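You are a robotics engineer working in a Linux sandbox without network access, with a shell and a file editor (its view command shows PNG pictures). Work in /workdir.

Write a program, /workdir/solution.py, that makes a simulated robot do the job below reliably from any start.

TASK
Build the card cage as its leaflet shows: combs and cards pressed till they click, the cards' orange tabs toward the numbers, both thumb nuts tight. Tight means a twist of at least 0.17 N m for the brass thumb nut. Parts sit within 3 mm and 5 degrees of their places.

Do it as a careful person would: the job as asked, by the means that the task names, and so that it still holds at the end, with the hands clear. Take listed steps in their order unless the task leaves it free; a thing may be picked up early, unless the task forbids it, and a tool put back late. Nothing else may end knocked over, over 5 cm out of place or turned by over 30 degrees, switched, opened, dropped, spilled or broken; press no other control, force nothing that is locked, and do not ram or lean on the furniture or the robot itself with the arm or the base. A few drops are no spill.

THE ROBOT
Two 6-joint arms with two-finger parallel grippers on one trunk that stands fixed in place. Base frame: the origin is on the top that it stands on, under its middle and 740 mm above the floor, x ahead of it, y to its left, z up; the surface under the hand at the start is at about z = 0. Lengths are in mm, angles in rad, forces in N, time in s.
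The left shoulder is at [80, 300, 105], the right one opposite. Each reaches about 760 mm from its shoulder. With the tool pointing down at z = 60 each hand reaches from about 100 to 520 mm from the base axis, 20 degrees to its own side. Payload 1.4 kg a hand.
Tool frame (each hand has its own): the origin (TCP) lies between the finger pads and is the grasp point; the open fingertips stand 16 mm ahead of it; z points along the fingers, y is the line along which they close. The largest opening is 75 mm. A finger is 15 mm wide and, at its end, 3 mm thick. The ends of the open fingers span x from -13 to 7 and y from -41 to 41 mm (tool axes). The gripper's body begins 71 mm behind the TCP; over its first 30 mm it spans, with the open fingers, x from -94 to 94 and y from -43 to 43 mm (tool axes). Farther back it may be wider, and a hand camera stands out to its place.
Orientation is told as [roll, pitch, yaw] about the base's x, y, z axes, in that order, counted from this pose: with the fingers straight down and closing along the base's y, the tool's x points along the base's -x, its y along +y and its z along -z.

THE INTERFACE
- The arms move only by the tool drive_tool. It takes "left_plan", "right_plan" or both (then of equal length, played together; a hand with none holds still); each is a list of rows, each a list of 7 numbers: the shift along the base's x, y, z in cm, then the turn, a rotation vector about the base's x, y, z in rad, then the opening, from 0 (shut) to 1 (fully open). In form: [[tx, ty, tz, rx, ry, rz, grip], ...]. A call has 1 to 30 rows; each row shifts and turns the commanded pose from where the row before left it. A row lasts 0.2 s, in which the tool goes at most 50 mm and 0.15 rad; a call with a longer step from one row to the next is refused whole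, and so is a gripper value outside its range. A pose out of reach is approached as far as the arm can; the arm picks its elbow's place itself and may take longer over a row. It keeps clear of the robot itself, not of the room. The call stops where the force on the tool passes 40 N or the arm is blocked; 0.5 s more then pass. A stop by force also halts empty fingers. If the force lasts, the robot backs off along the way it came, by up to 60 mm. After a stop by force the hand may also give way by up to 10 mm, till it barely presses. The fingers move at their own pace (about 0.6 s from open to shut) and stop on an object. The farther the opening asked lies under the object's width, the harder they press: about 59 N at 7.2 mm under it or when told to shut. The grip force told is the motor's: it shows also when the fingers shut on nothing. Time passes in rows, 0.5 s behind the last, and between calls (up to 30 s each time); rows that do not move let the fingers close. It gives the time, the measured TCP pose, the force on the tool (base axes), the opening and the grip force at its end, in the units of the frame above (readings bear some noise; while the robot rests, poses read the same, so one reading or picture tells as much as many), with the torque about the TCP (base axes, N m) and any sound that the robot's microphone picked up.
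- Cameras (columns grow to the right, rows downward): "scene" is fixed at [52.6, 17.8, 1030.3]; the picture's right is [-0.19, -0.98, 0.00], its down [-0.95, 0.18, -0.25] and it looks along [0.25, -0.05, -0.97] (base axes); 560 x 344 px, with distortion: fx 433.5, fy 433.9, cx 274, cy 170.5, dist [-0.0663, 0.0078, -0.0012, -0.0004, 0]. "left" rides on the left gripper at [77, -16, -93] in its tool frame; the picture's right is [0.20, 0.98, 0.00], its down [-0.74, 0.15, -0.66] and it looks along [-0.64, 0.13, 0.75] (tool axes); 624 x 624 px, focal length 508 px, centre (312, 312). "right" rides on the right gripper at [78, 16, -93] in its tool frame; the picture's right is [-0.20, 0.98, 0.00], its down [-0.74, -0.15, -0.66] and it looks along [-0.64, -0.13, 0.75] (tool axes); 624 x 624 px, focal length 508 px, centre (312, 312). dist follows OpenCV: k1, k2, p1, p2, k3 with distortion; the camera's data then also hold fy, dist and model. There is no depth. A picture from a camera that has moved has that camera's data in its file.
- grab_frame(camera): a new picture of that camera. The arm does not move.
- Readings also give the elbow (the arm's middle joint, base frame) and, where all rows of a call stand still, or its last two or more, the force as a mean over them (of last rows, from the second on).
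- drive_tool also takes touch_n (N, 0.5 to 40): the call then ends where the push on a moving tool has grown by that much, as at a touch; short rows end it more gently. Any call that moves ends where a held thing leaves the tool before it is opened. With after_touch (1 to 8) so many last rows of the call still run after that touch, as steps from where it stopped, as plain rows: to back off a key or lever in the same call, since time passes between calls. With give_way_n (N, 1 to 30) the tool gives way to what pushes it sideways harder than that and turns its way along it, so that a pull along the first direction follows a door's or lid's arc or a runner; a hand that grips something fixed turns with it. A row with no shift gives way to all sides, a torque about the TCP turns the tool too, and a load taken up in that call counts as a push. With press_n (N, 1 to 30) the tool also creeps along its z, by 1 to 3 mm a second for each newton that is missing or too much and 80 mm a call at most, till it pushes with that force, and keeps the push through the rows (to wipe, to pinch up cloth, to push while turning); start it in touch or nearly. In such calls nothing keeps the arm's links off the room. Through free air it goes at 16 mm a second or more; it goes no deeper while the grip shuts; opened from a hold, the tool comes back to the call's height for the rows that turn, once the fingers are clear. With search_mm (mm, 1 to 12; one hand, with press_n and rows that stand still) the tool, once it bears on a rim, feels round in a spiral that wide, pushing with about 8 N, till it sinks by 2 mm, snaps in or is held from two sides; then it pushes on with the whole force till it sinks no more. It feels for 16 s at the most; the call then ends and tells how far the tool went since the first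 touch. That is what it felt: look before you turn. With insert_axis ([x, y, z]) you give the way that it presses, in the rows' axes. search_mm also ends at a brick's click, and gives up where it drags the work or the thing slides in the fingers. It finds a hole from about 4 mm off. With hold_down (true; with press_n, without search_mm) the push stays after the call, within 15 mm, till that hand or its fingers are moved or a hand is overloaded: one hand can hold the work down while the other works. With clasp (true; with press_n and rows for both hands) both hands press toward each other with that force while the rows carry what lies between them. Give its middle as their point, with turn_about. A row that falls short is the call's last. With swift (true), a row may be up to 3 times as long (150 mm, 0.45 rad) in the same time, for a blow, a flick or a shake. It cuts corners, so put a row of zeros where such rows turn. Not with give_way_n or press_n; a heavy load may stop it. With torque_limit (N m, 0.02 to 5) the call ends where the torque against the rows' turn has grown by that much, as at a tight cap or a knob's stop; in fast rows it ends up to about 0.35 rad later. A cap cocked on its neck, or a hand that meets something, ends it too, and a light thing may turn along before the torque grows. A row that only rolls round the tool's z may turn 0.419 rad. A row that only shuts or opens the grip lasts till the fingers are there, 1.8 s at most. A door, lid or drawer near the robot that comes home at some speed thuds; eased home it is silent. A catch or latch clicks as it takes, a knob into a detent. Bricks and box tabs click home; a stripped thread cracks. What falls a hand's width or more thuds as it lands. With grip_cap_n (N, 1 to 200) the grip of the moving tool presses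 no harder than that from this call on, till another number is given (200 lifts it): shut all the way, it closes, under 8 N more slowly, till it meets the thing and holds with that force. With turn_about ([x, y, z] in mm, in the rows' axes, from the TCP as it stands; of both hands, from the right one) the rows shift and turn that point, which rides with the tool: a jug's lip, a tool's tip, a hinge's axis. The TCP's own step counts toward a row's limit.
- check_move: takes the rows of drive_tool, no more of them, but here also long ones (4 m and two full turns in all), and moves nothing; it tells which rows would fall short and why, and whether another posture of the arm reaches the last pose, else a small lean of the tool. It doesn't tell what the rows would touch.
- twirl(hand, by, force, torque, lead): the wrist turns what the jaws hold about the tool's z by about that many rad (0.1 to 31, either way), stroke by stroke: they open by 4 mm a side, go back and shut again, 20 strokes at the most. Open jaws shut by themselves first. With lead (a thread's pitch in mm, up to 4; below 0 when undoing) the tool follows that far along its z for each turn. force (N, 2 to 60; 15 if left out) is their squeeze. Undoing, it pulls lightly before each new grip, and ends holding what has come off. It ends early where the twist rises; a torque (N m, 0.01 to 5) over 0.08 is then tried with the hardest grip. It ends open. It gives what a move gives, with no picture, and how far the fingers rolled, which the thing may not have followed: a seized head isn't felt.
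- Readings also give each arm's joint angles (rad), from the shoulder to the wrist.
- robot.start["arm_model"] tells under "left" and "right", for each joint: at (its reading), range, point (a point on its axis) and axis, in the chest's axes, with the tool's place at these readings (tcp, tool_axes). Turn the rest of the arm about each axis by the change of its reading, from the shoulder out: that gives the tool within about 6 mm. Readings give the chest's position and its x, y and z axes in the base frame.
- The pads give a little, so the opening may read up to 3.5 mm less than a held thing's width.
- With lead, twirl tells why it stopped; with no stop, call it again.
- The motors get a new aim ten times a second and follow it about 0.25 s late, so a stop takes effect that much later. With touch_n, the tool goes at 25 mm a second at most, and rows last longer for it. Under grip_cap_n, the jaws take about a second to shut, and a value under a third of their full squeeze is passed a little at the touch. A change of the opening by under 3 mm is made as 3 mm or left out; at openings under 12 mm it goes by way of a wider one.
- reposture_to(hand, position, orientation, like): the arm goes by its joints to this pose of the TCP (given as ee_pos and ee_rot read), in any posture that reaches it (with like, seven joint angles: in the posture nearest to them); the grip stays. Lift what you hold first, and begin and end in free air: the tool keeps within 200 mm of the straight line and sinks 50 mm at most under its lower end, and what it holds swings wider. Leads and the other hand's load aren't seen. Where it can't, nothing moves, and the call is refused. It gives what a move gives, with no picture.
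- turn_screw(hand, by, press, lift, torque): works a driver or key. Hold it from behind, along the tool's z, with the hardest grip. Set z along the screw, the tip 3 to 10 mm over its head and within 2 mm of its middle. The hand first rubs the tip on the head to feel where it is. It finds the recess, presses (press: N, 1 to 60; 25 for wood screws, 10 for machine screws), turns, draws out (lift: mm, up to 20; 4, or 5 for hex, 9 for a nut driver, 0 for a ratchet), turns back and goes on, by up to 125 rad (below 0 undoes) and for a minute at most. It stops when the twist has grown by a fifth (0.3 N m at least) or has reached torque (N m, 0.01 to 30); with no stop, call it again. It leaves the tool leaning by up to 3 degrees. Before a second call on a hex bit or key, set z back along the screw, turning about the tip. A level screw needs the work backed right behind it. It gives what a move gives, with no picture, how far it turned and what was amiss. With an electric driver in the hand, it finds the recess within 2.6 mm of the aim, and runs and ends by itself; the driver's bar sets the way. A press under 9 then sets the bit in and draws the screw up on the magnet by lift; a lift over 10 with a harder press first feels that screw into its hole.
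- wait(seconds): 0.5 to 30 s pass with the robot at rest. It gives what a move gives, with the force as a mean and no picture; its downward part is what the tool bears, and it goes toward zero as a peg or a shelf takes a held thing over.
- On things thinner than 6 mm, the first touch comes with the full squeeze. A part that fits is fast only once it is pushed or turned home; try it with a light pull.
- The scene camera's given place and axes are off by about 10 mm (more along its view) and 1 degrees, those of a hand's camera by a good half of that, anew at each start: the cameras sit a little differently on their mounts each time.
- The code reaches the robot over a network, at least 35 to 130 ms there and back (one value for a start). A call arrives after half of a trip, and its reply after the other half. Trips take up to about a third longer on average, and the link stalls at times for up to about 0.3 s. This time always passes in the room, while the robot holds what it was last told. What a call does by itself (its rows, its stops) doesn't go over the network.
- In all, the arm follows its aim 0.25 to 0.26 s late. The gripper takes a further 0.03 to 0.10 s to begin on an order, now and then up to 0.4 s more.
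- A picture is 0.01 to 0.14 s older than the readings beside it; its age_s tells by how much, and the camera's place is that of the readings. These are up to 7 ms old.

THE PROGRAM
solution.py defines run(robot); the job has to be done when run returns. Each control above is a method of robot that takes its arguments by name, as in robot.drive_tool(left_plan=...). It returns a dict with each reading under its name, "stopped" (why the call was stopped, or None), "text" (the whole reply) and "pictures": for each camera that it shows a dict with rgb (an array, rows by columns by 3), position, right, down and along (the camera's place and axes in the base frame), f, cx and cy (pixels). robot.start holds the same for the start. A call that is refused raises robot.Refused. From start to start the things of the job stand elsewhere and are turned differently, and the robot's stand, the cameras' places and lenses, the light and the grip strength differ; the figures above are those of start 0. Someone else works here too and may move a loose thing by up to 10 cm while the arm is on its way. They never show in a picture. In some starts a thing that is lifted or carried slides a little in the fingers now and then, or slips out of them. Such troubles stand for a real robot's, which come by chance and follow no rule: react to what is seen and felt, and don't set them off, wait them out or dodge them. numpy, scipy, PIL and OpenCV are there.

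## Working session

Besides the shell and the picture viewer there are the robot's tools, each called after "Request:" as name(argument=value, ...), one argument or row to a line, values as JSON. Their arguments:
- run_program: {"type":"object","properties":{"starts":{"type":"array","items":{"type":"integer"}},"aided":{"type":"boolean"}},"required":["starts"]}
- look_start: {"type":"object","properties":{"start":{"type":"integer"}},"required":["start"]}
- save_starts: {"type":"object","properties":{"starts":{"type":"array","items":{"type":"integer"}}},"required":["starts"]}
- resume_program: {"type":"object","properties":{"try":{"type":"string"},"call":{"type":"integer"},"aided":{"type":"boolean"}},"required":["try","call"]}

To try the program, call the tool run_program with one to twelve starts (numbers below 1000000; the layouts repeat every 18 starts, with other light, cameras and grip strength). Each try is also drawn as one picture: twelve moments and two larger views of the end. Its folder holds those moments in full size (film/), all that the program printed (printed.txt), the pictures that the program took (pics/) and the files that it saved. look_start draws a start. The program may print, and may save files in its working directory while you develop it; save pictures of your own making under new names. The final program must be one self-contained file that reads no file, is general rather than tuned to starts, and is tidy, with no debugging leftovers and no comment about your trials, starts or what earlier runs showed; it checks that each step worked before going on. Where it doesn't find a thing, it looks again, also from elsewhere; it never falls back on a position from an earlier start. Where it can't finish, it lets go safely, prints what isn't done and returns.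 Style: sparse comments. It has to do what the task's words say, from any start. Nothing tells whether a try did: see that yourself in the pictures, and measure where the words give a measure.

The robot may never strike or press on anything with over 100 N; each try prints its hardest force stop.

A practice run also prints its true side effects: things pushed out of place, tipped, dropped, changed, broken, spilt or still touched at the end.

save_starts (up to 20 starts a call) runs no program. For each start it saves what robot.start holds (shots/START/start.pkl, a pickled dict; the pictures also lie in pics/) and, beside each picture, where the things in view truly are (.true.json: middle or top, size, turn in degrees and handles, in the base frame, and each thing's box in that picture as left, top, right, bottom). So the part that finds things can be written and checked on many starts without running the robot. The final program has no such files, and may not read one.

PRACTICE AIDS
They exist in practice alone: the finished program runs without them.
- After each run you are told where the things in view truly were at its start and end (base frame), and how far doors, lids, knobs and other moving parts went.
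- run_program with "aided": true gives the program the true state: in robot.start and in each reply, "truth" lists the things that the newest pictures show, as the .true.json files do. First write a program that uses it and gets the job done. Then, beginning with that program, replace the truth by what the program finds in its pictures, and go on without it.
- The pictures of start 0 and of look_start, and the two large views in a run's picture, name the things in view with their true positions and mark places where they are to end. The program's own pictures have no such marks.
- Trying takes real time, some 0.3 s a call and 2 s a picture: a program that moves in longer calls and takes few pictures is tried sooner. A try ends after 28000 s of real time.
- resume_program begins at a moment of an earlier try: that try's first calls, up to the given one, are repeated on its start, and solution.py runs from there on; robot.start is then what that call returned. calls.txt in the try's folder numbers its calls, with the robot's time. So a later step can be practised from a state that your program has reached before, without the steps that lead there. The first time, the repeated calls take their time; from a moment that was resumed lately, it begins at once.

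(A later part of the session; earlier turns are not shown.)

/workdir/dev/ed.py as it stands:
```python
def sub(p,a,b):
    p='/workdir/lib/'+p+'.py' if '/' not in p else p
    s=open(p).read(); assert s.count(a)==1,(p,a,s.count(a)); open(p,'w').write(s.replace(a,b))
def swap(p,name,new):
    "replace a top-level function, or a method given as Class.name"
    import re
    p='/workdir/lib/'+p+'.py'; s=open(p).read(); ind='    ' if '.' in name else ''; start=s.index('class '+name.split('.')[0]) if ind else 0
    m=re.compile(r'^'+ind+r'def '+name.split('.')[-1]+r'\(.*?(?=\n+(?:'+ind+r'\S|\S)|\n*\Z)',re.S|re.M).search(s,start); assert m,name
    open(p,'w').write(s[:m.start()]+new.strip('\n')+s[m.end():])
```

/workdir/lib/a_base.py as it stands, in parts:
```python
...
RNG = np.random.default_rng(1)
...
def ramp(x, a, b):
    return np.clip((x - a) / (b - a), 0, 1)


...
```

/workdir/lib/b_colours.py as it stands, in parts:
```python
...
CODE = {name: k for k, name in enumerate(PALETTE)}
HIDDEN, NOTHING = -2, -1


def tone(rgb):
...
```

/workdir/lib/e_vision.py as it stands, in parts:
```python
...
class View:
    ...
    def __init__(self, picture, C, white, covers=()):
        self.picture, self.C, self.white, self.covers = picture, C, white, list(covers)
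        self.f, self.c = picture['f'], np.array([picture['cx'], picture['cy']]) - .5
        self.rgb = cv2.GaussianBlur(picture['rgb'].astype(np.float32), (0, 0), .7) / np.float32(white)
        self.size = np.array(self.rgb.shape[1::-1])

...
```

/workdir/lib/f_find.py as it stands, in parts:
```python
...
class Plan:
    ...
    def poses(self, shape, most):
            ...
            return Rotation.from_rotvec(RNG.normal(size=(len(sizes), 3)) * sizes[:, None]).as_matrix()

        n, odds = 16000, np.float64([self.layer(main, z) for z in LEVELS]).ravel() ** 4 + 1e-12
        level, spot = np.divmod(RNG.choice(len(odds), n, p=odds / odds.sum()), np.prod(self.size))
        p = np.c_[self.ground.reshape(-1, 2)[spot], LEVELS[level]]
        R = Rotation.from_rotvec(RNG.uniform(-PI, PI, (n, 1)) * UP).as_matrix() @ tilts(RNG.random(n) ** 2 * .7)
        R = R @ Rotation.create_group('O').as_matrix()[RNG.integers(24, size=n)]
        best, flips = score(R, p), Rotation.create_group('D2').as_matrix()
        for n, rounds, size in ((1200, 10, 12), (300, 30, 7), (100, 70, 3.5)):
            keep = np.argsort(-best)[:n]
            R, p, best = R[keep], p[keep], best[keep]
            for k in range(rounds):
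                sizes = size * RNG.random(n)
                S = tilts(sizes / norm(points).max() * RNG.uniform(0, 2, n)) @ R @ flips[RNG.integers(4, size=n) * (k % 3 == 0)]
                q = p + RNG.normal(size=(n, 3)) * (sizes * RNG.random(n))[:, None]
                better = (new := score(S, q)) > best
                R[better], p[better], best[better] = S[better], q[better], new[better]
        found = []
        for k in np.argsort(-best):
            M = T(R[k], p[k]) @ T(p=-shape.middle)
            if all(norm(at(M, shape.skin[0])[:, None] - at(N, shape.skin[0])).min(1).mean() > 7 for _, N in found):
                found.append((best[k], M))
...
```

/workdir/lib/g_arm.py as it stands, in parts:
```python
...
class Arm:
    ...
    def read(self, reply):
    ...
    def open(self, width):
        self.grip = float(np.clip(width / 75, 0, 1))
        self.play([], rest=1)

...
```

View /workdir/tmp/b.png

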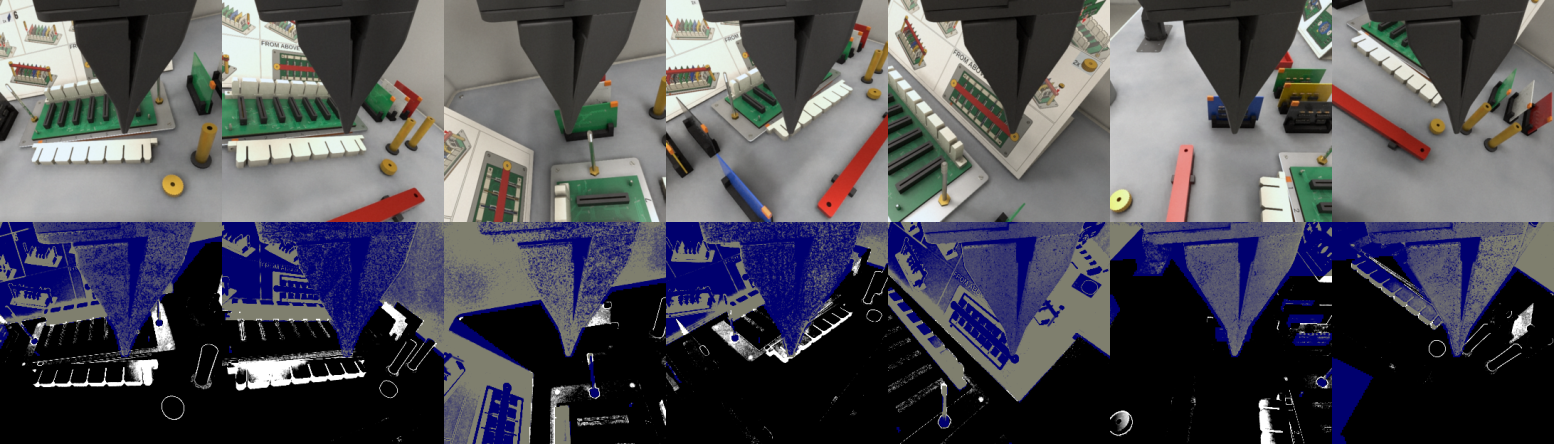

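View /workdir/tmp/a.png

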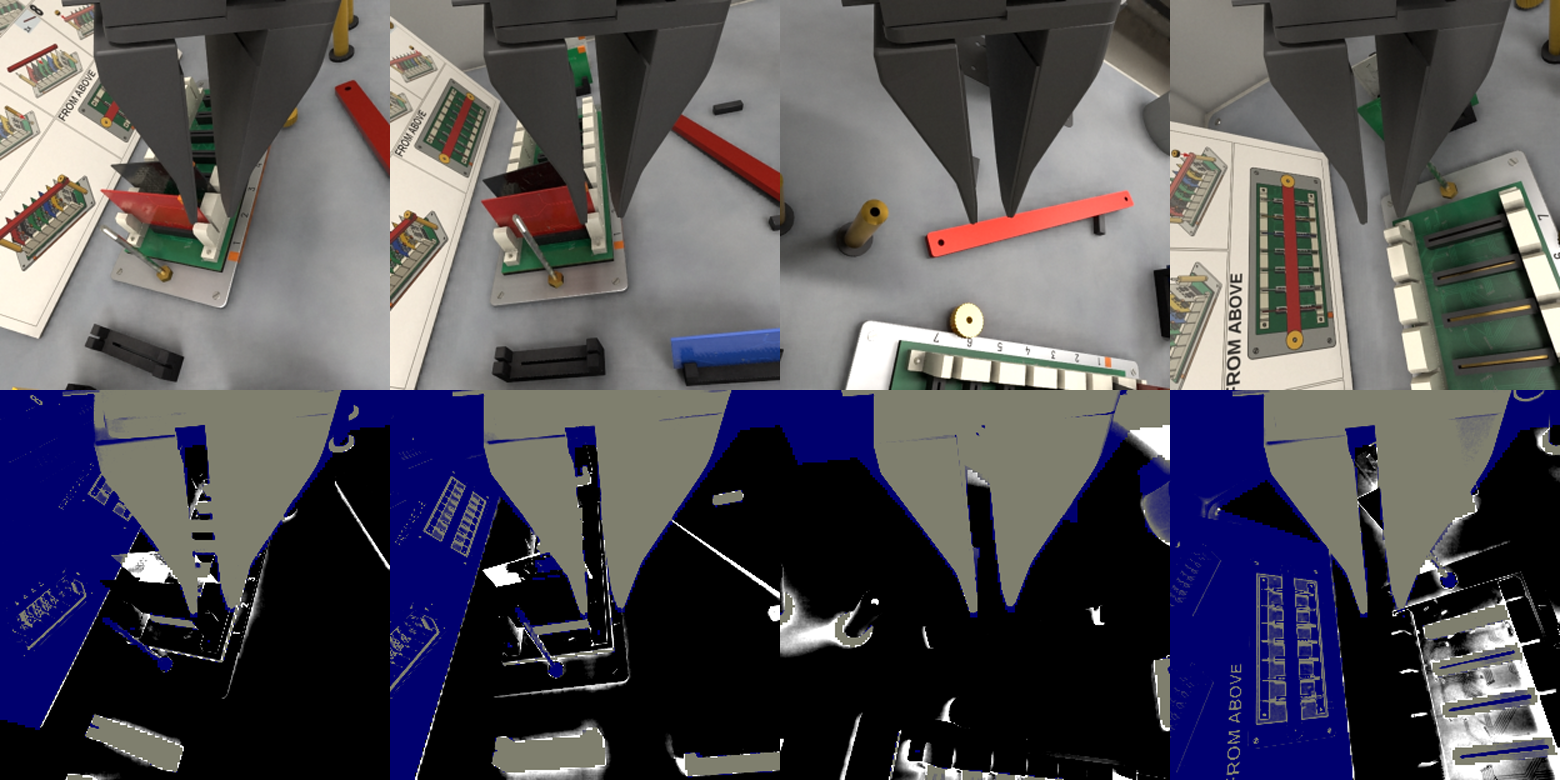

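```bash
cd /workdir && python3 - <<'EOF'
exec(open('/workdir/dev/ed.py').read())
sub('e_vision','''        self.rgb = cv2.GaussianBlur(picture['rgb'].astype(np.float32), (0, 0), .7) / np.float32(white)
''','''        raw = cv2.GaussianBlur(picture['rgb'].astype(np.float32), (0, 0), .7)
        glare = (ramp(raw.max(-1), 243, 253) * ramp(raw.min(-1), 200, 220))[..., None]
        self.rgb = np.float32((1 - glare) * raw / white + glare * (raw / white).mean(-1, keepdims=True) * GLARE)
''')
sub('b_colours','''HIDDEN, NOTHING = -2, -1
''','''HIDDEN, NOTHING = -2, -1
GLARE = np.array([1.06, 1.02, .92])  # overexposed spots count as cream
''')
sub('f_find','((1200, 10, 12), (300, 30, 7), (100, 70, 3.5))','((1500, 15, 14), (400, 60, 9), (150, 150, 6))')
sub('f_find','sizes = size * RNG.random(n)\n','sizes = size * RNG.random(n) ** 1.5\n')
EOF
dev/hs; grep -n "def view_of" -A6 dev/sv.py
```

```text
== 033_start3|yellow card|170|174|339|170
poses 1.6s [6848, 6235, 6085, 6058, 5402, 5262]
    [316. 142.  20.] -> [314. 146.  26.] tilt 79 share 0.68
    [320. 140.  13.] -> [316. 142.  23.] tilt 88 share 0.90
    [315. 133.  18.] -> [313. 139.  28.] tilt 100 share 0.68
    [312. 145.  30.] -> [313. 144.  27.] tilt 88 share 0.88
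    [326. 134.  10.] -> [316. 144.  24.] tilt 83 share 0.80
    [316. 139.  23.] -> [312. 143.  29.] tilt 91 share 0.80
=> 0.82 [316. 142.  23.] tilt 88 4.1s
5 101; 32 122; 0 0; 56 88; 
== 033_start11|black card|107|110|427|-205
poses 2.6s [309, 306, 223, 220, 220, 216]
    [ 439. -199.   41.] -> [ 441. -201.   42.] tilt 166 share 0.50
    [ 451. -208.   32.] -> [ 446. -204.   27.] tilt 159 share 0.63
    [ 437. -209.   32.] -> [ 440. -208.   38.] tilt 179 share 0.64
    [ 455. -216.   31.] -> [ 448. -214.   29.] tilt 172 share 0.56
    [ 457. -213.   45.] -> [ 456. -209.   42.] tilt 155 share 0.53
    [ 430. -200.   46.] -> [ 429. -206.   47.] tilt 155 share 0.61
=> 0.63 [ 446. -204.   27.] tilt 159 4.1s
42 77; 24 61; 
== 033_start2|yellow card|145|150|420|-125
poses 2.2s [1989, 1411, 1280, 1243, 1198, 1189]
    [ 426. -123.   52.] -> [ 428. -124.   53.] tilt 10 share 0.85
    [ 427. -128.   46.] -> [ 428. -124.   53.] tilt 10 share 0.86
    [ 426. -139.   45.] -> [ 434. -134.   43.] tilt 156 share 0.39
    [ 421. -130.   42.] -> [ 434. -127.   42.] tilt 80 share 0.54
    [ 426. -116.   43.] -> [ 437. -122.   42.] tilt 82 share 0.57
=> 0.85 [ 428. -124.   53.] tilt 10 5.1s
36 47; 62 69; 25 26; 15 15; 41 51; 35 45; 
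== 033_start8|comb|70|76|376|-262
poses 1.8s [15024, 13901, 13621, 12182, 11983, 11726]
    [ 330. -261.    3.] -> [ 330. -260.    5.] tilt 90 share 0.80
    [ 330. -250.    5.] -> [ 330. -260.    6.] tilt 90 share 0.80
    [ 326. -259.   11.] -> [ 330. -260.    6.] tilt 90 share 0.80
    [ 323. -260.   16.] -> [ 327. -259.   12.] tilt 23 share 0.46
    [ 324. -262.   15.] -> [ 330. -260.    6.] tilt 90 share 0.79
    [ 326. -261.   13.] -> [ 329. -261.    8.] tilt 134 share 0.61
    [ 330. -260.    5.] -> [ 330. -257.    6.] tilt 91 share 0.50
    [ 330. -260.    5.] -> [ 323. -260.   12.] tilt 177 share 0.51
    [ 329. -274.    5.] -> [ 330. -261.    6.] tilt 90 share 0.80
    [ 332. -246.    5.] -> [ 330. -260.    6.] tilt 90 share 0.79
=> 0.80 [ 330. -260.    5.] tilt 90 7.6s
181 230; 178 228; 148 172; 93 123; 
== 035_start2|red card|18|25|247|39
poses 2.0s [6706, 5060]
    [249.  41.   7.] -> [249.  41.   7.] tilt 77 share 0.85
    [236.  42.  15.] -> [236.  42.  15.] tilt 103 share 0.38
=> 0.85 [249.  41.   7.] tilt 77 3.2s
135 178; 30 107; 153 179; 137 184; 58 97; 40 51; 6:def view_of(e, white=None):
7-    p=dict(e['pic']); p['rgb']=cv2.imdecode(p['rgb'],1) if p['rgb'] is not None else cv2.imread(e['file'])[:,:,::-1]
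8-    v=View(p,e['C'],e['white'] if white is None else white,[(shape_of(n),M) for n,M in e['covers']]); v.side=e['side']; v.q=e['q']; return v
9-def log(run):
10-    f=glob.glob(f'/workdir/runs/{run}*/log.pkl')[0]; L=pickle.load(open(f,'rb')); files=[p for p in sorted(glob.glob(os.path.dirname(f)+'/pics/*.png'),key=lambda p:int(os.path.basename(p).split('_')[0])) if '/000_' not in p]
11-    files=[p for p in files if 'scene' not in p]
12-    if not any('/000_' in p for p in glob.glob(os.path.dirname(f)+'/pics/*.png')) or len(files)==len(L)+1: files=files[-len(L):]
```

```bash
cd /workdir && LIMIT=3900 ./mk dev/log.py dev/drop.py
```

```text
(no output)
```

Request:
run_program(
  starts=[0,1],
  aided=true,
)

```text
start 0: the program ran to its end; ended at 1850 s after 1079 calls; force stops 2, the hardest at 56 N; side effects: cage card4 is still touched; picture: runs/037_start0/film.png
truly, at the start (base frame, mm): spacer pillar middle [303.0, -270.0, 38.0], turned -90.0 degrees; spacer pillar middle [303.0, -325.0, 38.0], turned -90.0 degrees; locking bar middle [217.0, -104.0, 13.0], turned -90.0 degrees; guide comb middle [302.0, -95.0, 18.0], turned -85.0 degrees; guide comb middle [262.0, -112.0, 18.0], turned -90.0 degrees; power card middle [418.0, -391.0, 37.0], turned -90.0 degrees; processor card middle [418.0, 79.0, 37.0], turned -90.0 degrees; memory card middle [418.0, 169.0, 37.0], turned -90.0 degrees; memory card middle [418.0, -301.0, 37.0], turned -90.0 degrees; video card middle [288.0, 89.0, 37.0], turned -90.0 degrees; sound card middle [418.0, 124.0, 37.0], turned -90.0 degrees; port card middle [418.0, -346.0, 37.0], turned -90.0 degrees; brass thumb nut middle [240.0, -363.0, 7.0], turned 34.0 degrees; brass thumb nut middle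 [137.0, -63.0, 7.0], turned 86.0 degrees; scrap tray middle [398.0, 315.0, 11.0], turned -90.0 degrees; cooling fan middle [374.0, 530.0, 62.0], turned -90.0 degrees
truly, at the end (base frame, mm): spacer pillar middle [303.0, -270.0, 38.0], turned -90.0 degrees; spacer pillar middle [299.0, -324.0, 39.0], turned -91.0 degrees; locking bar middle [217.0, -104.0, 13.0], turned -90.0 degrees; guide comb middle [377.0, -110.0, 30.0], turned 90.0 degrees; guide comb middle [459.0, -110.0, 30.0], turned -90.0 degrees; power card middle [342.0, -338.0, 25.0], turned -11.0 degrees; processor card middle [415.0, 49.0, 21.0], turned 84.0 degrees; memory card middle [418.0, -83.0, 49.0], turned -90.0 degrees; memory card middle [418.0, -110.0, 49.0], turned -90.0 degrees; video card middle [276.0, -324.0, 161.0], turned 84.0 degrees; sound card middle [418.0, 124.0, 37.0], turned -90.0 degrees; port card middle [418.0, -346.0, 37.0], turned -90.0 degrees; brass thumb nut middle [240.0, -363.0, 7.0], turned 34.0 degrees; brass thumb nut middle [186.0, -79.0, 7.0], turned 33.0 degrees; scrap tray middle [398.0, 315.0, 11.0], turned -90.0 degrees; cooling fan middle [374.0, 530.0, 62.0], turned -90.0 degrees
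trying again: dropped
trying again: dropped
trying again: dropped
trying again: no place for the red card
trying again: no place for the red card
trying again: no place for the red card
FAILED red card no place for the red card
trying again: dropped
trying again: the black card is not where it was
trying again: the black card is not where it was
trying again: the black card is not where it was
FAILED black card the black card is not where it was
trying again: dropped
trying again: dropped
trying again: dropped
trying again: the blue card does not line up
trying again: the other hand missed the blue card
trying again: the other hand missed the blue card
FAILED blue card the other hand missed the blue card

start 1: the program ran to its end; ended at 1678 s after 991 calls; force stops 0; side effects: cage card5 is still touched; picture: runs/037_start1/film.png
truly, at the start (base frame, mm): spacer pillar middle [303.0, -220.0, 38.0], turned -90.0 degrees; spacer pillar middle [303.0, -275.0, 38.0], turned -90.0 degrees; locking bar middle [188.0, -48.0, 8.0], turned -90.0 degrees; guide comb middle [322.0, -83.0, 6.0], turned 81.0 degrees; guide comb middle [241.0, -15.0, 18.0], turned -92.0 degrees; power card middle [418.0, -341.0, 37.0], turned -90.0 degrees; memory card middle [418.0, 219.0, 37.0], turned -90.0 degrees; memory card middle [418.0, -251.0, 37.0], turned -90.0 degrees; sound card middle [418.0, 174.0, 37.0], turned -90.0 degrees; port card middle [418.0, -296.0, 37.0], turned -90.0 degrees; brass thumb nut middle [294.0, -333.0, 7.0], turned 126.0 degrees; brass thumb nut middle [204.0, -340.0, 7.0], turned 138.0 degrees; scrap tray middle [398.0, 365.0, 11.0], turned -90.0 degrees; steel thumb nut middle [374.0, 524.0, 76.0], turned -90.0 degrees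; leaflet middle [619.0, -167.0, 133.0], turned -91.0 degrees; cooling fan middle [374.0, 580.0, 62.0], turned -90.0 degrees
truly, at the end (base frame, mm): spacer pillar middle [303.0, -220.0, 38.0], turned -90.0 degrees; spacer pillar middle [304.0, -275.0, 38.0], turned -95.0 degrees; locking bar middle [187.0, -48.0, 4.0], turned -90.0 degrees; guide comb middle [377.0, -60.0, 30.0], turned 90.0 degrees; guide comb middle [459.0, -60.0, 30.0], turned -90.0 degrees; power card middle [415.0, -385.0, 3.0], turned 93.0 degrees; processor card middle [418.0, -4.0, 49.0], turned -90.0 degrees; memory card middle [418.0, -33.0, 49.0], turned -90.0 degrees; memory card middle [418.0, -60.0, 49.0], turned -90.0 degrees; video card middle [418.0, -89.0, 49.0], turned -90.0 degrees; sound card middle [290.0, 319.0, 147.0], turned -88.0 degrees; port card middle [418.0, -296.0, 37.0], turned -90.0 degrees; brass thumb nut middle [294.0, -333.0, 7.0], turned 126.0 degrees; brass thumb nut middle [204.0, -340.0, 7.0], turned 138.0 degrees; scrap tray middle [398.0, 365.0, 11.0], turned -90.0 degrees; steel thumb nut middle [374.0, 524.0, 76.0], turned -90.0 degrees
trying again: dropped
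trying again: dropped
trying again: stopped on the way: stopped in row 9 (right hand): the held thing left the tool; the commanded pose is now the measured one
trying again: dropped
trying again: no place for the red card
trying again: no place for the red card
trying again: no place for the red card
FAILED red card no place for the red card
trying again: dropped
trying again: dropped
trying again: dropped
trying again: dropped
trying again: dropped
trying again: the yellow card is not where it was
trying again: the yellow card has slid in the fingers
trying again: the other hand missed the yellow card
FAILED yellow card the other hand missed the yellow card
```

```bash
cd /workdir && cat dev/lg; grep -n "DROPPED\|HUNT\|FAILED\|PRINT\|CHECKPOINT\|real time" runs/037_start0/dev.txt | cut -c1-230; echo; grep -n "DROPPED\|HUNT\|FAILED\|PRINT\|CHECKPOINT\|real time" runs/037_start1/dev.txt | cut -c1-230
```

```text
#!/bin/bash
# lg RUN [from-regex] [to-regex]
sed -n "/${2:-.}/,/${3:-^ZZZ}/p" /workdir/runs/$1/dev.txt | sed 's/stopped in row \([0-9]*\).*asked;[^]]*\]/touch \1/' | grep -v "^> reach_for\|^< reach_for\|^> fit\|^< fit\|^> recover" | cut -c1-${W:-160}
112:CHECKPOINT -1 call 92 time 191.2
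113:real time 185 cpu 72
127:DROPPED comb row 4 of 16 [ 200. -107.  151.]
134:PRINT trying again: dropped
154:  HUNT comb views 45 51 patch 30.0 -277.0 370.0 63.0 -> 0.82 [102. -50.   7.] tilt 91 truth {(92.0, -48.0, 6.0): 90} cpu 8
168:  HUNT comb views 45 54 patch 30.0 -197.0 250.0 98.0 -> 0.86 [103. -48.   8.] tilt 91 truth {(92.0, -48.0, 6.0): 90} cpu 10
237:CHECKPOINT 0 call 246 time 442.9
238:real time 393 cpu 111
252:DROPPED comb row 6 of 6 [ 389. -109.   55.]
261:PRINT trying again: dropped
281:  HUNT comb views 87 93 patch 219.0 -279.0 559.0 61.0 -> 0.79 [ 344. -116.    5.] tilt 91 truth {(332.0, -115.0, 6.0): 90, (459.0, -110.0, 30.0): 0} cpu 8
295:  HUNT comb views 87 96 patch 197.0 -263.0 492.0 32.0 -> 0.77 [ 344. -114.    6.] tilt 90 truth {(332.0, -115.0, 6.0): 90, (459.0, -110.0, 30.0): 0} cpu 10
340:CHECKPOINT 1 call 340 time 592.1
341:real time 521 cpu 141
354:DROPPED red card row 6 of 18 [ 326. -317.  182.]
361:PRINT trying again: dropped
370:  HUNT red card views 116 120 patch 156.0 -474.0 496.0 -147.0 -> 0.79 [ 355. -339.   25.] tilt 90 truth {(342.0, -338.0, 25.0): 90} cpu 2
375:  HUNT red card views 116 123 patch 261.0 -433.0 449.0 -245.0 -> 0.88 [ 355. -339.   25.] tilt 90 truth {(342.0, -338.0, 25.0): 90} cpu 3
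380:PRINT trying again: no place for the red card
386:PRINT trying again: no place for the red card
392:PRINT trying again: no place for the red card
398:FAILED red card no place for the red card
410:DROPPED black card row 1 of 11 [432.  78.  94.]
418:PRINT trying again: dropped
432:  HUNT black card views 127 134 patch 262.0 -92.0 602.0 248.0 -> 0.34 [566. 261. 112.] tilt 67 truth {(421.0, 52.0, 18.0): 112} cpu 5
442:  HUNT black card views 127 137 patch 470.0 167.0 660.0 355.0 -> 0.39 [592. 336.  12.] tilt 107 truth {(421.0, 52.0, 18.0): 112} cpu 5
451:  HUNT black card views 127 143 patch 262.0 -92.0 602.0 248.0 -> 0.34 [445.  35.  -0.] tilt 90 truth {(421.0, 52.0, 18.0): 112} cpu 7
461:  HUNT black card views 127 146 patch 351.0 -59.0 539.0 129.0 -> 0.35 [437.  61.  18.] tilt 96 truth {(421.0, 52.0, 18.0): 112} cpu 9
484:  HUNT black card views 127 164 patch 30.0 -474.0 670.0 376.0 -> 0.43 [433.  56.   8.] tilt 88 truth {(421.0, 52.0, 18.0): 112} cpu 17
494:  HUNT black card views 127 167 patch 339.0 -38.0 527.0 150.0 -> 0.59 [431.  53.  17.] tilt 111 truth {(421.0, 52.0, 18.0): 112} cpu 14
506:PRINT trying again: the black card is not where it was
523:  HUNT black card views 170 177 patch 257.0 -119.0 597.0 221.0 -> 0.65 [425.  54.  20.] tilt 108 truth {(413.0, 53.0, 20.0): 107} cpu 5
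533:  HUNT black card views 170 180 patch 331.0 -40.0 519.0 148.0 -> 0.69 [424.  54.  20.] tilt 107 truth {(413.0, 53.0, 20.0): 107} cpu 7
545:PRINT trying again: the black card is not where it was
560:  HUNT black card views 183 188 patch 254.0 -116.0 594.0 224.0 -> 0.72 [421.  53.  19.] tilt 113 truth {(414.0, 51.0, 18.0): 112} cpu 5
570:  HUNT black card views 183 191 patch 327.0 -41.0 515.0 147.0 -> 0.74 [425.  52.  17.] tilt 112 truth {(414.0, 51.0, 18.0): 112} cpu 6
585:PRINT trying again: the black card is not where it was
601:  HUNT black card views 194 200 patch 254.0 -118.0 594.0 222.0 -> 0.68 [426.  50.  20.] tilt 103 truth {(415.0, 49.0, 21.0): 102} cpu 5
611:  HUNT black card views 194 203 patch 332.0 -44.0 520.0 144.0 -> 0.68 [425.  50.  21.] tilt 102 truth {(415.0, 49.0, 21.0): 102} cpu 7
626:FAILED black card the black card is not where it was
639:DROPPED green card row 8 of 13 [398.  -1. 185.]
646:PRINT trying again: dropped
662:  HUNT green card views 209 217 patch 228.0 -171.0 568.0 169.0 -> 0.88 [358.  33.  15.] tilt 88 truth {(347.0, 32.0, 15.0): 89} cpu 4
668:  HUNT green card views 209 220 patch 264.0 -61.0 452.0 127.0 -> 0.88 [358.  32.  15.] tilt 88 truth {(347.0, 32.0, 15.0): 89} cpu 5
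716:CHECKPOINT 4 call 768 time 1416.8
717:real time 1159 cpu 314
730:DROPPED green card row 8 of 14 [ 311. -176.  204.]
737:PRINT trying again: dropped
750:  HUNT green card views 244 251 patch 141.0 -346.0 481.0 -6.0 -> 0.92 [ 285. -147.    2.] tilt 89 truth {(273.0, -147.0, 2.0): 89} cpu 4
756:  HUNT green card views 244 254 patch 191.0 -241.0 379.0 -53.0 -> 0.91 [ 285. -148.    3.] tilt 89 truth {(273.0, -147.0, 2.0): 89} cpu 5
803:CHECKPOINT 5 call 871 time 1576.3
804:real time 1293 cpu 336
817:DROPPED blue card row 5 of 13 [306. -15. 168.]
824:PRINT trying again: dropped
835:  HUNT blue card views 275 280 patch 136.0 -185.0 476.0 155.0 -> 0.72 [321. -26.   4.] tilt 89 truth {(313.0, -20.0, 5.0): 90} cpu 2
841:  HUNT blue card views 275 283 patch 227.0 -120.0 415.0 68.0 -> 0.69 [321. -26.   4.] tilt 89 truth {(313.0, -20.0, 5.0): 90} cpu 3
903:PRINT trying again: the blue card does not line up
918:PRINT trying again: the other hand missed the blue card
933:PRINT trying again: the other hand missed the blue card
948:FAILED blue card the other hand missed the blue card
953:real time 1565 cpu 362

105:CHECKPOINT -1 call 94 time 208.4
106:real time 214 cpu 94
120:DROPPED comb row 10 of 19 [398.   6. 202.]
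127:PRINT trying again: dropped
149:  HUNT comb views 45 53 patch 228.0 -164.0 568.0 176.0 -> 0.88 [407.  53.  24.] tilt 100 truth {(404.0, 50.0, 25.0): 100} cpu 11
163:  HUNT comb views 45 56 patch 260.0 -95.0 555.0 200.0 -> 0.87 [408.  51.  24.] tilt 100 truth {(404.0, 50.0, 25.0): 100} cpu 13
205:CHECKPOINT 0 call 194 time 408.8
206:real time 379 cpu 135
221:DROPPED comb row 9 of 13 [270.  18. 187.]
228:PRINT trying again: dropped
248:  HUNT comb views 75 81 patch 100.0 -152.0 440.0 188.0 -> 0.91 [271. -19.   6.] tilt 90 truth {(267.0, -20.0, 6.0): 90, (459.0, -60.0, 30.0): 0} cpu 7
262:  HUNT comb views 75 84 patch 123.0 -166.0 419.0 129.0 -> 0.91 [271. -18.   6.] tilt 90 truth {(267.0, -20.0, 6.0): 90, (459.0, -60.0, 30.0): 0} cpu 10
281:PRINT trying again: stopped on the way: stopped in row 9 (right hand): the held thing left the tool; the commanded pose is now the measured one
299:  HUNT comb views 88 92 patch 132.0 -239.0 472.0 101.0 -> 0.90 [322. -61.   6.] tilt 90 truth {(318.0, -63.0, 6.0): 90, (459.0, -60.0, 30.0): 0} cpu 7
313:  HUNT comb views 88 95 patch 175.0 -209.0 470.0 86.0 -> 0.90 [322. -61.   6.] tilt 90 truth {(318.0, -63.0, 6.0): 90, (459.0, -60.0, 30.0): 0} cpu 8
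359:CHECKPOINT 1 call 334 time 646.1
360:real time 574 cpu 185
372:DROPPED red card row 2 of 16 [ 378. -336.  113.]
380:PRINT trying again: dropped
393:  HUNT red card views 116 121 patch 208.0 -424.0 548.0 -166.0 -> 0.75 [ 420. -388.    1.] tilt 98 truth {(415.0, -385.0, 3.0): 90} cpu 3
400:  HUNT red card views 116 124 patch 326.0 -424.0 514.0 -224.0 -> 0.91 [ 419. -386.    2.] tilt 89 truth {(415.0, -385.0, 3.0): 90} cpu 4
405:PRINT trying again: no place for the red card
411:PRINT trying again: no place for the red card
417:PRINT trying again: no place for the red card
423:FAILED red card no place for the red card
436:DROPPED black card row 6 of 16 [510. 109. 242.]
443:PRINT trying again: dropped
454:  HUNT black card views 128 132 patch 340.0 -61.0 662.0 279.0 -> 0.91 [556.  85.   2.] tilt 89 truth {(552.0, 84.0, 3.0): 90} cpu 2
460:  HUNT black card views 128 135 patch 462.0 -9.0 650.0 179.0 -> 0.90 [556.  85.   2.] tilt 90 truth {(552.0, 84.0, 3.0): 90} cpu 3
502:CHECKPOINT 3 call 473 time 854.7
503:real time 732 cpu 216
515:DROPPED green card row 18 of 18 [422. -32.  86.]
523:PRINT trying again: dropped
537:  HUNT green card views 156 164 patch 252.0 -202.0 592.0 138.0 -> 0.52 [421. -46.  48.] tilt 123 truth {(417.0, -50.0, 53.0): 55} cpu 5
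543:  HUNT green card views 156 167 patch 327.0 -140.0 515.0 48.0 -> 0.89 [421. -48.  52.] tilt 55 truth {(417.0, -50.0, 53.0): 55} cpu 5
577:CHECKPOINT 4 call 560 time 997.3
578:real time 850 cpu 238
591:DROPPED green card row 7 of 22 [ 488. -217.  306.]
598:PRINT trying again: dropped
607:  HUNT green card views 186 190 patch 318.0 -387.0 658.0 -47.0 -> 0.91 [ 450. -171.   31.] tilt 51 truth {(446.0, -172.0, 32.0): 50} cpu 3
612:  HUNT green card views 186 193 patch 356.0 -265.0 544.0 -77.0 -> 0.90 [ 450. -171.   31.] tilt 51 truth {(446.0, -172.0, 32.0): 50} cpu 3
657:CHECKPOINT 5 call 663 time 1137.0
658:real time 966 cpu 253
671:DROPPED blue card row 11 of 14 [ 384. -114.  139.]
678:PRINT trying again: dropped
692:  HUNT blue card views 214 223 patch 214.0 -284.0 554.0 56.0 -> 0.94 [ 267. -236.    4.] tilt 91 truth {(264.0, -237.0, 3.0): 92} cpu 4
697:  HUNT blue card views 214 226 patch 173.0 -330.0 361.0 -142.0 -> 0.90 [ 267. -236.    4.] tilt 92 truth {(264.0, -237.0, 3.0): 92} cpu 5
764:CHECKPOINT 6 call 813 time 1367.3
765:real time 1171 cpu 286
777:DROPPED yellow card row 2 of 19 [427. 131. 118.]
785:PRINT trying again: dropped
796:  HUNT yellow card views 259 264 patch 257.0 -39.0 597.0 301.0 -> 0.87 [455.  86.  17.] tilt 78 truth {(451.0, 84.0, 18.0): 79} cpu 3
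802:  HUNT yellow card views 259 267 patch 361.0 -8.0 549.0 180.0 -> 0.85 [455.  86.  17.] tilt 78 truth {(451.0, 84.0, 18.0): 79} cpu 4
814:PRINT trying again: the yellow card is not where it was
829:  HUNT yellow card views 270 277 patch 285.0 -84.0 625.0 256.0 -> 0.86 [459.  85.  15.] tilt 73 truth {(455.0, 83.0, 16.0): 73} cpu 4
838:  HUNT yellow card views 270 280 patch 365.0 -9.0 553.0 179.0 -> 0.82 [459.  85.  15.] tilt 73 truth {(455.0, 83.0, 16.0): 73} cpu 6
876:PRINT trying again: the yellow card has slid in the fingers
890:PRINT trying again: the other hand missed the yellow card
904:FAILED yellow card the other hand missed the yellow card
909:real time 1422 cpu 331
```

```bash
cd /workdir && sed -n '495,506p;534,545p;571,585p;612,626p' runs/037_start0/dev.txt | cut -c1-170; echo ------; sed -n '842,950p' runs/037_start0/dev.txt | cut -c1-170
```

```text
> take [496] t=941 real=795 black card [431.  53.  17.] l 3.7 G[-25  18  32] z[ 0.3 -0.9  0. ] sp11 skew 0.24 2
> reach_for [496] t=941 real=795 black card [431.  53.  17.] l 3.7 G[-25  18  32] z[ 0.3 -0.9  0. ] sp11 skew 0.24 2
  pic 168 [499] left black card 121/165 [ 0.   0.4  0.9  0.  -0.   0.2] cage 
  pic 169 [502] left black card 124/165 [-0.  -0.1 -0.1 -0.  -0.1  0. ] cage 
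< reach_for widths [58.5, 75.0] [431.4  53.1  18. ]
      truth processor card [421.0, 51.0, 19.0] 93.0 113
> lose [509] t=976 real=813 black card [427.  51.  56.]
< lose TROUBLE the black card is not where it was
< take TROUBLE the black card is not where it was
< fit TROUBLE the black card is not where it was
> recover [509] t=976 real=813
PRINT trying again: the black card is not where it was
> take [539] t=1034 real=862 black card [424.  54.  20.] l 2.9 G[31 18 35] z[ 0.1 -1.   0. ] sp14 skew 0.24 0
> reach_for [539] t=1034 real=862 black card [424.  54.  20.] l 2.9 G[31 18 35] z[ 0.1 -1.   0. ] sp14 skew 0.24 0
  pic 181 [542] left black card 81/118 [-0.4 -0.4  0.9 -0.6  0.3 -0.4] cage 
  pic 182 [548] left black card 101/133 [ 0.6 -0.1 -0.2  0.1  0.4  0.3] cage 
< reach_for widths [12.5, 75.0] [423.9  53.7  20.8]
      truth processor card [413.0, 50.0, 19.0] 98.0 114
> lose [554] t=1062 real=879 black card [424.  54.  21.]
< lose TROUBLE the black card is not where it was
< take TROUBLE the black card is not where it was
< fit TROUBLE the black card is not where it was
> recover [554] t=1062 real=879
PRINT trying again: the black card is not where it was
> take [580] t=1114 real=926 black card [425.  52.  17.] l 3.8 G[-42  18  35] z[ 0.3 -0.9  0. ] sp8 skew 0.24 4
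> reach_for [580] t=1114 real=926 black card [425.  52.  17.] l 3.8 G[-42  18  35] z[ 0.3 -0.9  0. ] sp8 skew 0.24 4
  pic 192 [583] left black card 121/162 [-0.8  0.6  0.8 -0.8  0.3  0. ] cage 
  pic 193 [588] left black card 134/163 [-0.2  0.1  0.3 -0.1  0.1 -0.1] cage 
   [592] left drive_tool ["stopped in row 5 (left hand): the force on the tool changed by as much as was asked; the commanded pose now lies on the row's line, as far alon
    push 6 F [ 1.8 -1.9  7.3] T [ 0.27 -0.09 -0.03] None
    push 6 F [-0.9  1.2  3.4] T [ 0.12 -0.07  0.01] None
< reach_for widths [0.0, 75.0] [424.   52.3  18.1]
      truth processor card [415.0, 49.0, 21.0] 82.0 102
> lose [595] t=1142 real=941 black card [424.  52.  18.]
< lose TROUBLE the black card is not where it was
< take TROUBLE the black card is not where it was
< fit TROUBLE the black card is not where it was
> recover [595] t=1142 real=941
PRINT trying again: the black card is not where it was
> take [622] t=1192 real=986 black card [425.  50.  21.] r 1.9 G[10 18 32] z[ 0.1 -1.   0. ] sp11
> reach_for [623] t=1202 real=990 black card [425.  50.  21.] r 1.9 G[10 18 32] z[ 0.1 -1.   0. ] sp11
  pic 204 [626] right black card 93/153 [ 0.9 -0.2  0.4 -0.  -0.1 -0.3] cage 
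  pic 205 [632] right black card 112/171 [ 0.  -0.1 -0.2  0.1 -0.3  0. ] cage 
   [636] right drive_tool ["stopped in row 5 (right hand): the force on the tool changed by as much as was asked; the commanded pose now lies on the row's line, as far al
    push 6 F [-1.2 -0.1  7.3] T [-0.25  0.01  0.01] None
    push 6 F [ 0.  -1.3  7.4] T [-0.24  0.1   0.06] None
< reach_for widths [74.8, 3.5] [425.7  50.1  21. ]
      truth processor card [415.0, 49.0, 21.0] 82.0 102
> lose [639] t=1225 real=1004 black card [426.  50.  21.]
< lose TROUBLE the black card is not where it was
< take TROUBLE the black card is not where it was
< fit TROUBLE the black card is not where it was
> recover [639] t=1225 real=1004
FAILED black card the black card is not where it was
------
> take [919] t=1651 real=1347 blue card [321. -26.   4.] l 1.3 G[35 18 35] z[-0.1 -1.   0. ] sp14
> reach_for [920] t=1660 real=1351 blue card [321. -26.   4.] l 1.3 G[35 18 35] z[-0.1 -1.   0. ] sp14
  pic 284 [923] left blue card 142/176 [-1.   0.5  0.1 -0.1  0.6  0.1] cage 
  pic 285 [926] left blue card 137/176 [ 0.7 -0.2 -0.4 -0.2  0.1  0.1] cage 
   [929] left drive_tool ["stopped in row 5 (left hand): the force on the tool changed by as much as was asked; the commanded pose now lies on the row's line, as far alon
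    push 6 F [ 0.8 -1.   7.6] T [-0.27  0.1  -0.04] None
    push 6 F [0.1 2.6 2.1] T [-0.1   0.02  0.  ] None
< reach_for widths [55.0, 75.0] [320.8 -26.    3.9]
      truth video card [313.0, -20.0, 5.0] 158.0 90
  pic 286 [935] left blue card 70/113 [ 0.9 -0.  -0.  -0.1 -0.5  0.4] cage 
< take widths [55.0, 75.0] [320.8 -27.6  38.9]
      truth video card [313.0, -21.0, 40.0] 160.0 90
> hand_over [935] t=1680 real=1364 blue card [321. -28.  39.]  r 0.6 G[-19   0  62] z[ 0.3  0.  -0.9] sp20
  pic 287 [937] left blue card 65/113 [ 0.1 -0.1 -0.   0.  -0.   0.1] cage 
> reach_for [937] t=1685 real=1369 blue card [299. 102. 125.] r 0.6 G[-19   0  62] z[ 0.3  0.  -0.9] sp20
  pic 288 [940] right blue card None  
  pic 289 [946] right blue card None  
< reach_for widths [55.0, 3.8] [298.7 102.1 125.8]
      truth video card [291.0, 98.0, 131.0] 176.0 133
  pic 290 [956] right blue card None  
  pic 291 [957] right blue card None  
< hand_over widths [75.0, 3.8] [297.2 102.3 125.9]
      truth video card [291.0, 98.0, 130.0] 175.0 133
> insert [957] t=1708 real=1389 right 
  pic 292 [960] left blue card 131/160 [ 0.2 -2.   2.7 -2.2 -1.   0.4] cage err [-1.7 -1.8 39.1 -2.6 -0.8  0.4]
  pic 293 [961] right blue card None cage err [-1.7 -1.5 39.4 -2.7 -0.8  0.4]
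  pic 294 [966] left blue card 65/85 [-0.3  0.   0.1  0.   0.1 -0.1] cage err [-1.  -0.5 26.7  0.2  0.2 -0.1]
  pic 295 [967] right blue card None cage err [-1.  -0.7 26.7  0.   0.2  0.1]
   [968] right drive_tool ["stopped in row 5 (right hand): the force on the tool changed by as much as was asked; the commanded pose now lies on the row's line, as far al
  pic 296 [972] left blue card 55/72 [ 2.3 -1.2  5.5  0.1 -0.4 -0.1] cage err [-0.1 -2.  16.5 -0.1  0.  -0.1]
  pic 297 [973] right blue card None  err [-0.1 -2.  16.5 -0.1  0.  -0.1]
  pic 298 [978] left blue card None cage err [ 7.5  0.  10.9  0.1 -1.8 -0.1]
  pic 299 [979] right blue card None  err [ 7.5  0.  10.9  0.1 -1.8 -0.1]
  pic 300 [980] left blue card 54/62 [-9.6 -0.4  0.1 -0.2 14.9  0.4] cage err [-2.7 -0.4 13.  -0.1 13.1  0.3]
  pic 301 [981] right blue card None  err [-2.7 -0.4 13.  -0.1 13.1  0.3]
  pic 302 [986] left blue card None cage err [ 6.7 -0.4 11.1  0.1 -1.5 -0.5]
  pic 303 [987] right blue card None  err [ 6.7 -0.4 11.1  0.1 -1.5 -0.5]
  pic 304 [988] left blue card 51/56 [-7.8  0.1  1.1 -0.  12.5  0.8] cage err [-1.6 -0.4 13.4  0.  11.   0.3]
  pic 305 [989] right blue card None  err [-1.6 -0.4 13.4  0.  11.   0.3]
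  pic 306 [994] left blue card None cage err [ 7.6 -0.7 13.  -0.2 -1.8 -0.4]
  pic 307 [995] right blue card None  err [ 7.6 -0.7 13.  -0.2 -1.8 -0.4]
  pic 308 [996] left blue card 41/50 [-8.3  0.3 -1.1  0.1 12.8  0.9] cage err [-1.3 -0.5 13.1 -0.1 11.   0.6]
  pic 309 [997] right blue card None  err [-1.3 -0.5 13.1 -0.1 11.   0.6]
  pic 310 [1002] left blue card None cage err [ 7.5 -0.2 13.9  0.2 -1.9 -0.5]
  pic 311 [1003] right blue card None  err [ 7.5 -0.2 13.9  0.2 -1.9 -0.5]
  pic 312 [1004] left blue card 31/49 [-8.   0.1 -1.6  0.1 12.9  0.7] cage err [-1.1 -0.2 13.4  0.3 11.   0.2]
  pic 313 [1005] right blue card None  err [-1.1 -0.2 13.4  0.3 11.   0.2]
   [1007] right drive_tool ['stopped in row 2 (right hand): the force on the tool passed its limit at 42 N (the readings are from after the stop); the commanded pose is n
  pic 314 [1010] left blue card None cage err [11.9  2.2 26.2  1.6 -3.8 -1.6]
  pic 315 [1011] right blue card None  err [11.9  2.2 26.2  1.6 -3.8 -1.6]
  pic 316 [1012] left blue card 42/54 [-6.9 -0.  -6.7 -0.2  8.8 -0.1] cage err [ 4.8  2.2 19.9  1.2  5.  -1.8]
  pic 317 [1013] right blue card None  err [ 4.8  2.2 19.9  1.2  5.  -1.8]
   [1014] right drive_tool ["stopped in row 4 (right hand): the force on the tool changed by as much as was asked; the commanded pose now lies on the row's line, as far a
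   [1016] right drive_tool ['stopped in row 3 (right hand): the force on the tool passed its limit at 56 N (the readings are from after the stop); the commanded pose is n
  pic 318 [1018] left blue card 34/66 [-0.7  1.4 -0.8  1.   1.6 -0.4] cage err [ 8.5  7.7 32.7  2.8 -2.7 -0.1]
  pic 319 [1019] right blue card None  err [ 8.5  7.7 32.7  2.8 -2.7 -0.1]
< insert TROUBLE the blue card does not line up
< insert widths [75.0, 3.8] [ 437.5 -131.6   81.7]
      truth video card [424.0, -132.0, 83.0] 91.0 176
< fit TROUBLE the blue card does not line up
> recover [1019] t=1757 real=1464
PRINT trying again: the blue card does not line up
> fit [1022] t=1763 real=1470 blue card [ 428. -138.  109.] 
> hand_over [1022] t=1763 real=1471 blue card [ 428. -138.  109.]  l 0.0 G[48  0 33] z[-1.   0.  -0.2] sp20
  pic 320 [1025] right blue card None  
  pic 321 [1026] right blue card None  
> reach_for [1026] t=1774 real=1483 blue card [ 322. -103.  292.] l 0.0 G[48  0 33] z[-1.   0.  -0.2] sp20
  pic 322 [1029] left blue card 52/57 [ 4.6  6.7  0.8 -0.3  0.6  1.8]  
  pic 323 [1033] left blue card 39/45 [ 1.   2.3  0.1 -0.   0.1  0.3]  
< reach_for widths [0.2, 3.8] [325.8 -96.8 293.3]
      truth video card [312.0, -105.0, 292.0] -8.0 73
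< hand_over TROUBLE the other hand missed the blue card
< hand_over widths [0.2, 3.8] [325.8 -96.8 293.3]
      truth video card [312.0, -105.0, 292.0] -8.0 73
< fit TROUBLE the other hand missed the blue card
> recover [1037] t=1788 real=1497
PRINT trying again: the other hand missed the blue card
> fit [1040] t=1793 real=1501 blue card [326. -97. 293.] 
> hand_over [1040] t=1793 real=1502 blue card [326. -97. 293.]  l 0.0 G[48  0 33] z[-1.   0.  -0.2] sp20
  pic 324 [1043] right blue card None  
  pic 325 [1044] right blue card None  
> reach_for [1044] t=1799 real=1510 blue card [326. -95. 291.] l 0.0 G[48  0 33] z[-1.   0.  -0.2] sp20
  pic 326 [1047] left blue card 58/62 [ 0.4 -1.2 -0.6  0.5  0.2 -1.1]  
  pic 327 [1053] left blue card 53/72 [-0.   0.3  1.2 -0.1 -0.3  0.7]  
< reach_for widths [0.2, 3.8] [326.1 -95.7 294.5]
      truth video card [312.0, -104.0, 293.0] -9.0 73
< hand_over TROUBLE the other hand missed the blue card
< hand_over widths [0.2, 3.8] [326.1 -95.7 294.5]
      truth video card [312.0, -104.0, 293.0] -9.0 73
< fit TROUBLE the other hand missed the blue card
> recover [1056] t=1812 real=1524
PRINT trying again: the other hand missed the blue card
> fit [1059] t=1816 real=1527 blue card [326. -96. 294.] 
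> hand_over [1059] t=1816 real=1529 blue card [326. -96. 294.]  l 0.0 G[48  0 33] z[-1.   0.  -0.2] sp20
  pic 328 [1062] right blue card None  
  pic 329 [1063] right blue card None  
> reach_for [1063] t=1823 real=1536 blue card [326. -95. 294.] l 0.0 G[48  0 33] z[-1.   0.  -0.2] sp20
  pic 330 [1066] left blue card 48/54 [ 0.4  1.9 -0.9  0.   0.1  0.5]  
  pic 331 [1069] left blue card 56/69 [ 0.6 -1.1  0.2 -0.1 -0.   0. ]  
< reach_for widths [0.2, 3.8] [327.2 -94.5 293.3]
      truth video card [312.0, -103.0, 292.0] -9.0 73
< hand_over TROUBLE the other hand missed the blue card
< hand_over widths [0.2, 3.8] [327.2 -94.5 293.3]
      truth video card [312.0, -103.0, 292.0] -9.0 73
< fit TROUBLE the other hand missed the blue card
> recover [1074] t=1836 real=1550
FAILED blue card the other hand missed the blue card
> set_down [1078] t=1843 real=1558 blue card [327. -95. 293.] 
< set_down TROUBLE no place for the blue card
```

```bash
cd /workdir && sed -n '803,814p;839,905p' runs/037_start1/dev.txt | cut -c1-170; python3 dev/pv.py 037_start0 4 390 121:300 123:300 167:300 168 181 182 192 193
```

```text
> take [857] t=1445 real=1231 yellow card [455.  86.  17.] l 3.6 G[ 7 18 32] z[ 0.3 -0.9  0. ] sp8 skew 0.24 0
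> reach_for [857] t=1445 real=1231 yellow card [455.  86.  17.] l 3.6 G[ 7 18 32] z[ 0.3 -0.9  0. ] sp8 skew 0.24 0
  pic 268 [860] left yellow card 122/146 [-0.1  0.4  0.2 -0.1 -0.2  0.2] cage 
  pic 269 [863] left yellow card 131/159 [ 0.2 -0.8 -0.5 -0.1 -0.1 -0.1] cage 
< reach_for widths [0.0, 74.8] [455.2  85.9  17.3]
      truth sound card [453.0, 81.0, 17.0] -148.0 72
> lose [870] t=1469 real=1243 yellow card [455.  86.  17.]
< lose TROUBLE the yellow card is not where it was
< take TROUBLE the yellow card is not where it was
< fit TROUBLE the yellow card is not where it was
> recover [870] t=1469 real=1243
PRINT trying again: the yellow card is not where it was
> take [899] t=1524 real=1292 yellow card [459.  85.  15.] l 2.0 G[-48   0  40] z[ 1.   0.  -0.1] sp24 skew 0.12 0
> reach_for [899] t=1524 real=1292 yellow card [459.  85.  15.] l 2.0 G[-48   0  40] z[ 1.   0.  -0.1] sp24 skew 0.12 0
  pic 281 [903] left yellow card 102/117 [-1.9  1.7 -0.7 -0.4 -0.2 -0.1] cage 
  pic 282 [907] left yellow card 105/118 [ 0.5 -0.5 -0.6 -0.1  0.1  0.4]  
< reach_for widths [0.8, 74.8] [457.5  86.1  14.7]
      truth sound card [456.0, 83.0, 19.0] -156.0 73
  pic 283 [916] left yellow card 56/85 [-0.   1.5  0.2  0.2 -0.   1. ] cage 
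< take widths [0.7, 74.8] [457.3  86.2  52.3]
      truth sound card [454.0, 84.0, 53.0] -160.0 73
> hand_over [916] t=1558 real=1314 yellow card [457.  86.  52.]  r 0.0 G[48  0 33] z[-1.   0.  -0.2] sp20
  pic 284 [919] left yellow card 66/68 [-0.1 -1.4  0.9  0.1  0.1  0.1]  
> reach_for [919] t=1569 real=1323 yellow card [276.   2. 305.] r 0.0 G[48  0 33] z[-1.   0.  -0.2] sp20
  pic 285 [922] right yellow card 108/119 [-1.8 -1.1 -0.4  0.7 -0.5 -0.2] cage 
  pic 286 [927] right yellow card 116/136 [-1.1 -0.3 -0.7  0.2 -0.2 -0.1] cage 
< reach_for widths [0.6, 0.6] [275.1   0.6 304. ]
      truth sound card [268.0, 0.0, 303.0] -160.0 47
  pic 287 [936] right yellow card 103/121 [-1.4  1.3  1.   0.3  0.1  0.5]  
< hand_over widths [21.6, 0.6] [273.8   1.1 303.8]
      truth sound card [268.0, 1.0, 303.0] -160.0 47
> hand_over [936] t=1591 real=1343 yellow card [274.   1. 304.]  l 1.2 G[-24   0  62] z[ 0.6  0.  -0.8] sp20
  pic 288 [938] right yellow card 82/104 [-0.2 -0.2  0.2 -0.  -0.  -0. ] cage 
> reach_for [938] t=1594 real=1346 yellow card [336.  -8. 286.] l 1.2 G[-24   0  62] z[ 0.6  0.  -0.8] sp20
  pic 289 [941] left yellow card 49/53 [ 2.6  0.4  0.1 -0.4  0.2 -0.4]  
  pic 290 [944] left yellow card 37/44 [-0.6 -0.9  0.4 -0.2  0.1 -0.3]  
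< reach_for widths [0.7, 0.6] [335.9  -8.2 286.6]
      truth sound card [331.0, -8.0, 286.0] -110.0 83
  pic 291 [952] left yellow card 42/45 [ 2.3  1.7 -0.8  0.6 -0.1  0.9]  
< hand_over widths [0.6, 21.6] [337.7  -7.2 286.3]
      truth sound card [331.0, -8.0, 286.0] -111.0 83
> insert [952] t=1616 real=1365 left 
  pic 292 [955] right yellow card 32/51 [25.1 -7.1  3.6 -3.  -8.9 -3.8] cage err [24.  -7.  39.1 -2.7 -8.5 -3.7]
  pic 293 [956] left yellow card 34/53 [ 4.5  7.1 -4.5  4.2 -0.5 -0.2]  
< insert TROUBLE the yellow card has slid in the fingers
< insert widths [0.6, 21.6] [ 446.5 -120.6   82.7]
      truth sound card [414.0, -118.0, 83.0] -90.0 1
< fit TROUBLE the yellow card has slid in the fingers
> recover [956] t=1624 real=1373
PRINT trying again: the yellow card has slid in the fingers
> fit [956] t=1624 real=1373 yellow card [ 446. -121.   83.] 
> hand_over [956] t=1624 real=1373 yellow card [ 446. -121.   83.]  r 0.0 G[48  0 33] z[-1.   0.  -0.2] sp20
  pic 294 [959] left yellow card 33/51 [ 0.2  0.5 -0.   0.1 -0.1  0.2] cage 
> reach_for [959] t=1632 real=1381 yellow card [315.  32. 147.] r 0.0 G[48  0 33] z[-1.   0.  -0.2] sp20
  pic 295 [962] right yellow card None cage 
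  pic 296 [967] right yellow card None cage 
< reach_for widths [0.6, 0.0] [315.1  31.8 146.5]
      truth sound card [301.0, 53.0, 138.0] -154.0 25
< hand_over TROUBLE the other hand missed the yellow card
< hand_over widths [0.6, 0.0] [315.1  31.8 146.5]
      truth sound card [301.0, 53.0, 138.0] -154.0 25
< fit TROUBLE the other hand missed the yellow card
> recover [970] t=1645 real=1393
PRINT trying again: the other hand missed the yellow card
> fit [973] t=1649 real=1396 yellow card [315.  32. 146.] 
> hand_over [973] t=1649 real=1396 yellow card [315.  32. 146.]  r 0.0 G[48  0 33] z[-1.   0.  -0.2] sp20
  pic 297 [976] left yellow card 35/51 [-0.2  0.6 -0.2  0.1  0.   0.1] cage 
> reach_for [976] t=1654 real=1401 yellow card [317.  26. 146.] r 0.0 G[48  0 33] z[-1.   0.  -0.2] sp20
  pic 298 [979] right yellow card None cage 
  pic 299 [983] right yellow card None cage 
< reach_for widths [0.6, 0.0] [317.   26.1 145.6]
      truth sound card [304.0, 47.0, 138.0] -154.0 25
< hand_over TROUBLE the other hand missed the yellow card
< hand_over widths [0.6, 0.0] [317.   26.1 145.6]
      truth sound card [304.0, 47.0, 138.0] -154.0 25
< fit TROUBLE the other hand missed the yellow card
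> recover [986] t=1667 real=1412
FAILED yellow card the other hand missed the yellow card
> set_down [989] t=1671 real=1416 yellow card [317.  26. 146.] 
122 165; 80 117; 107 133; 126 162; 131 163; 
```

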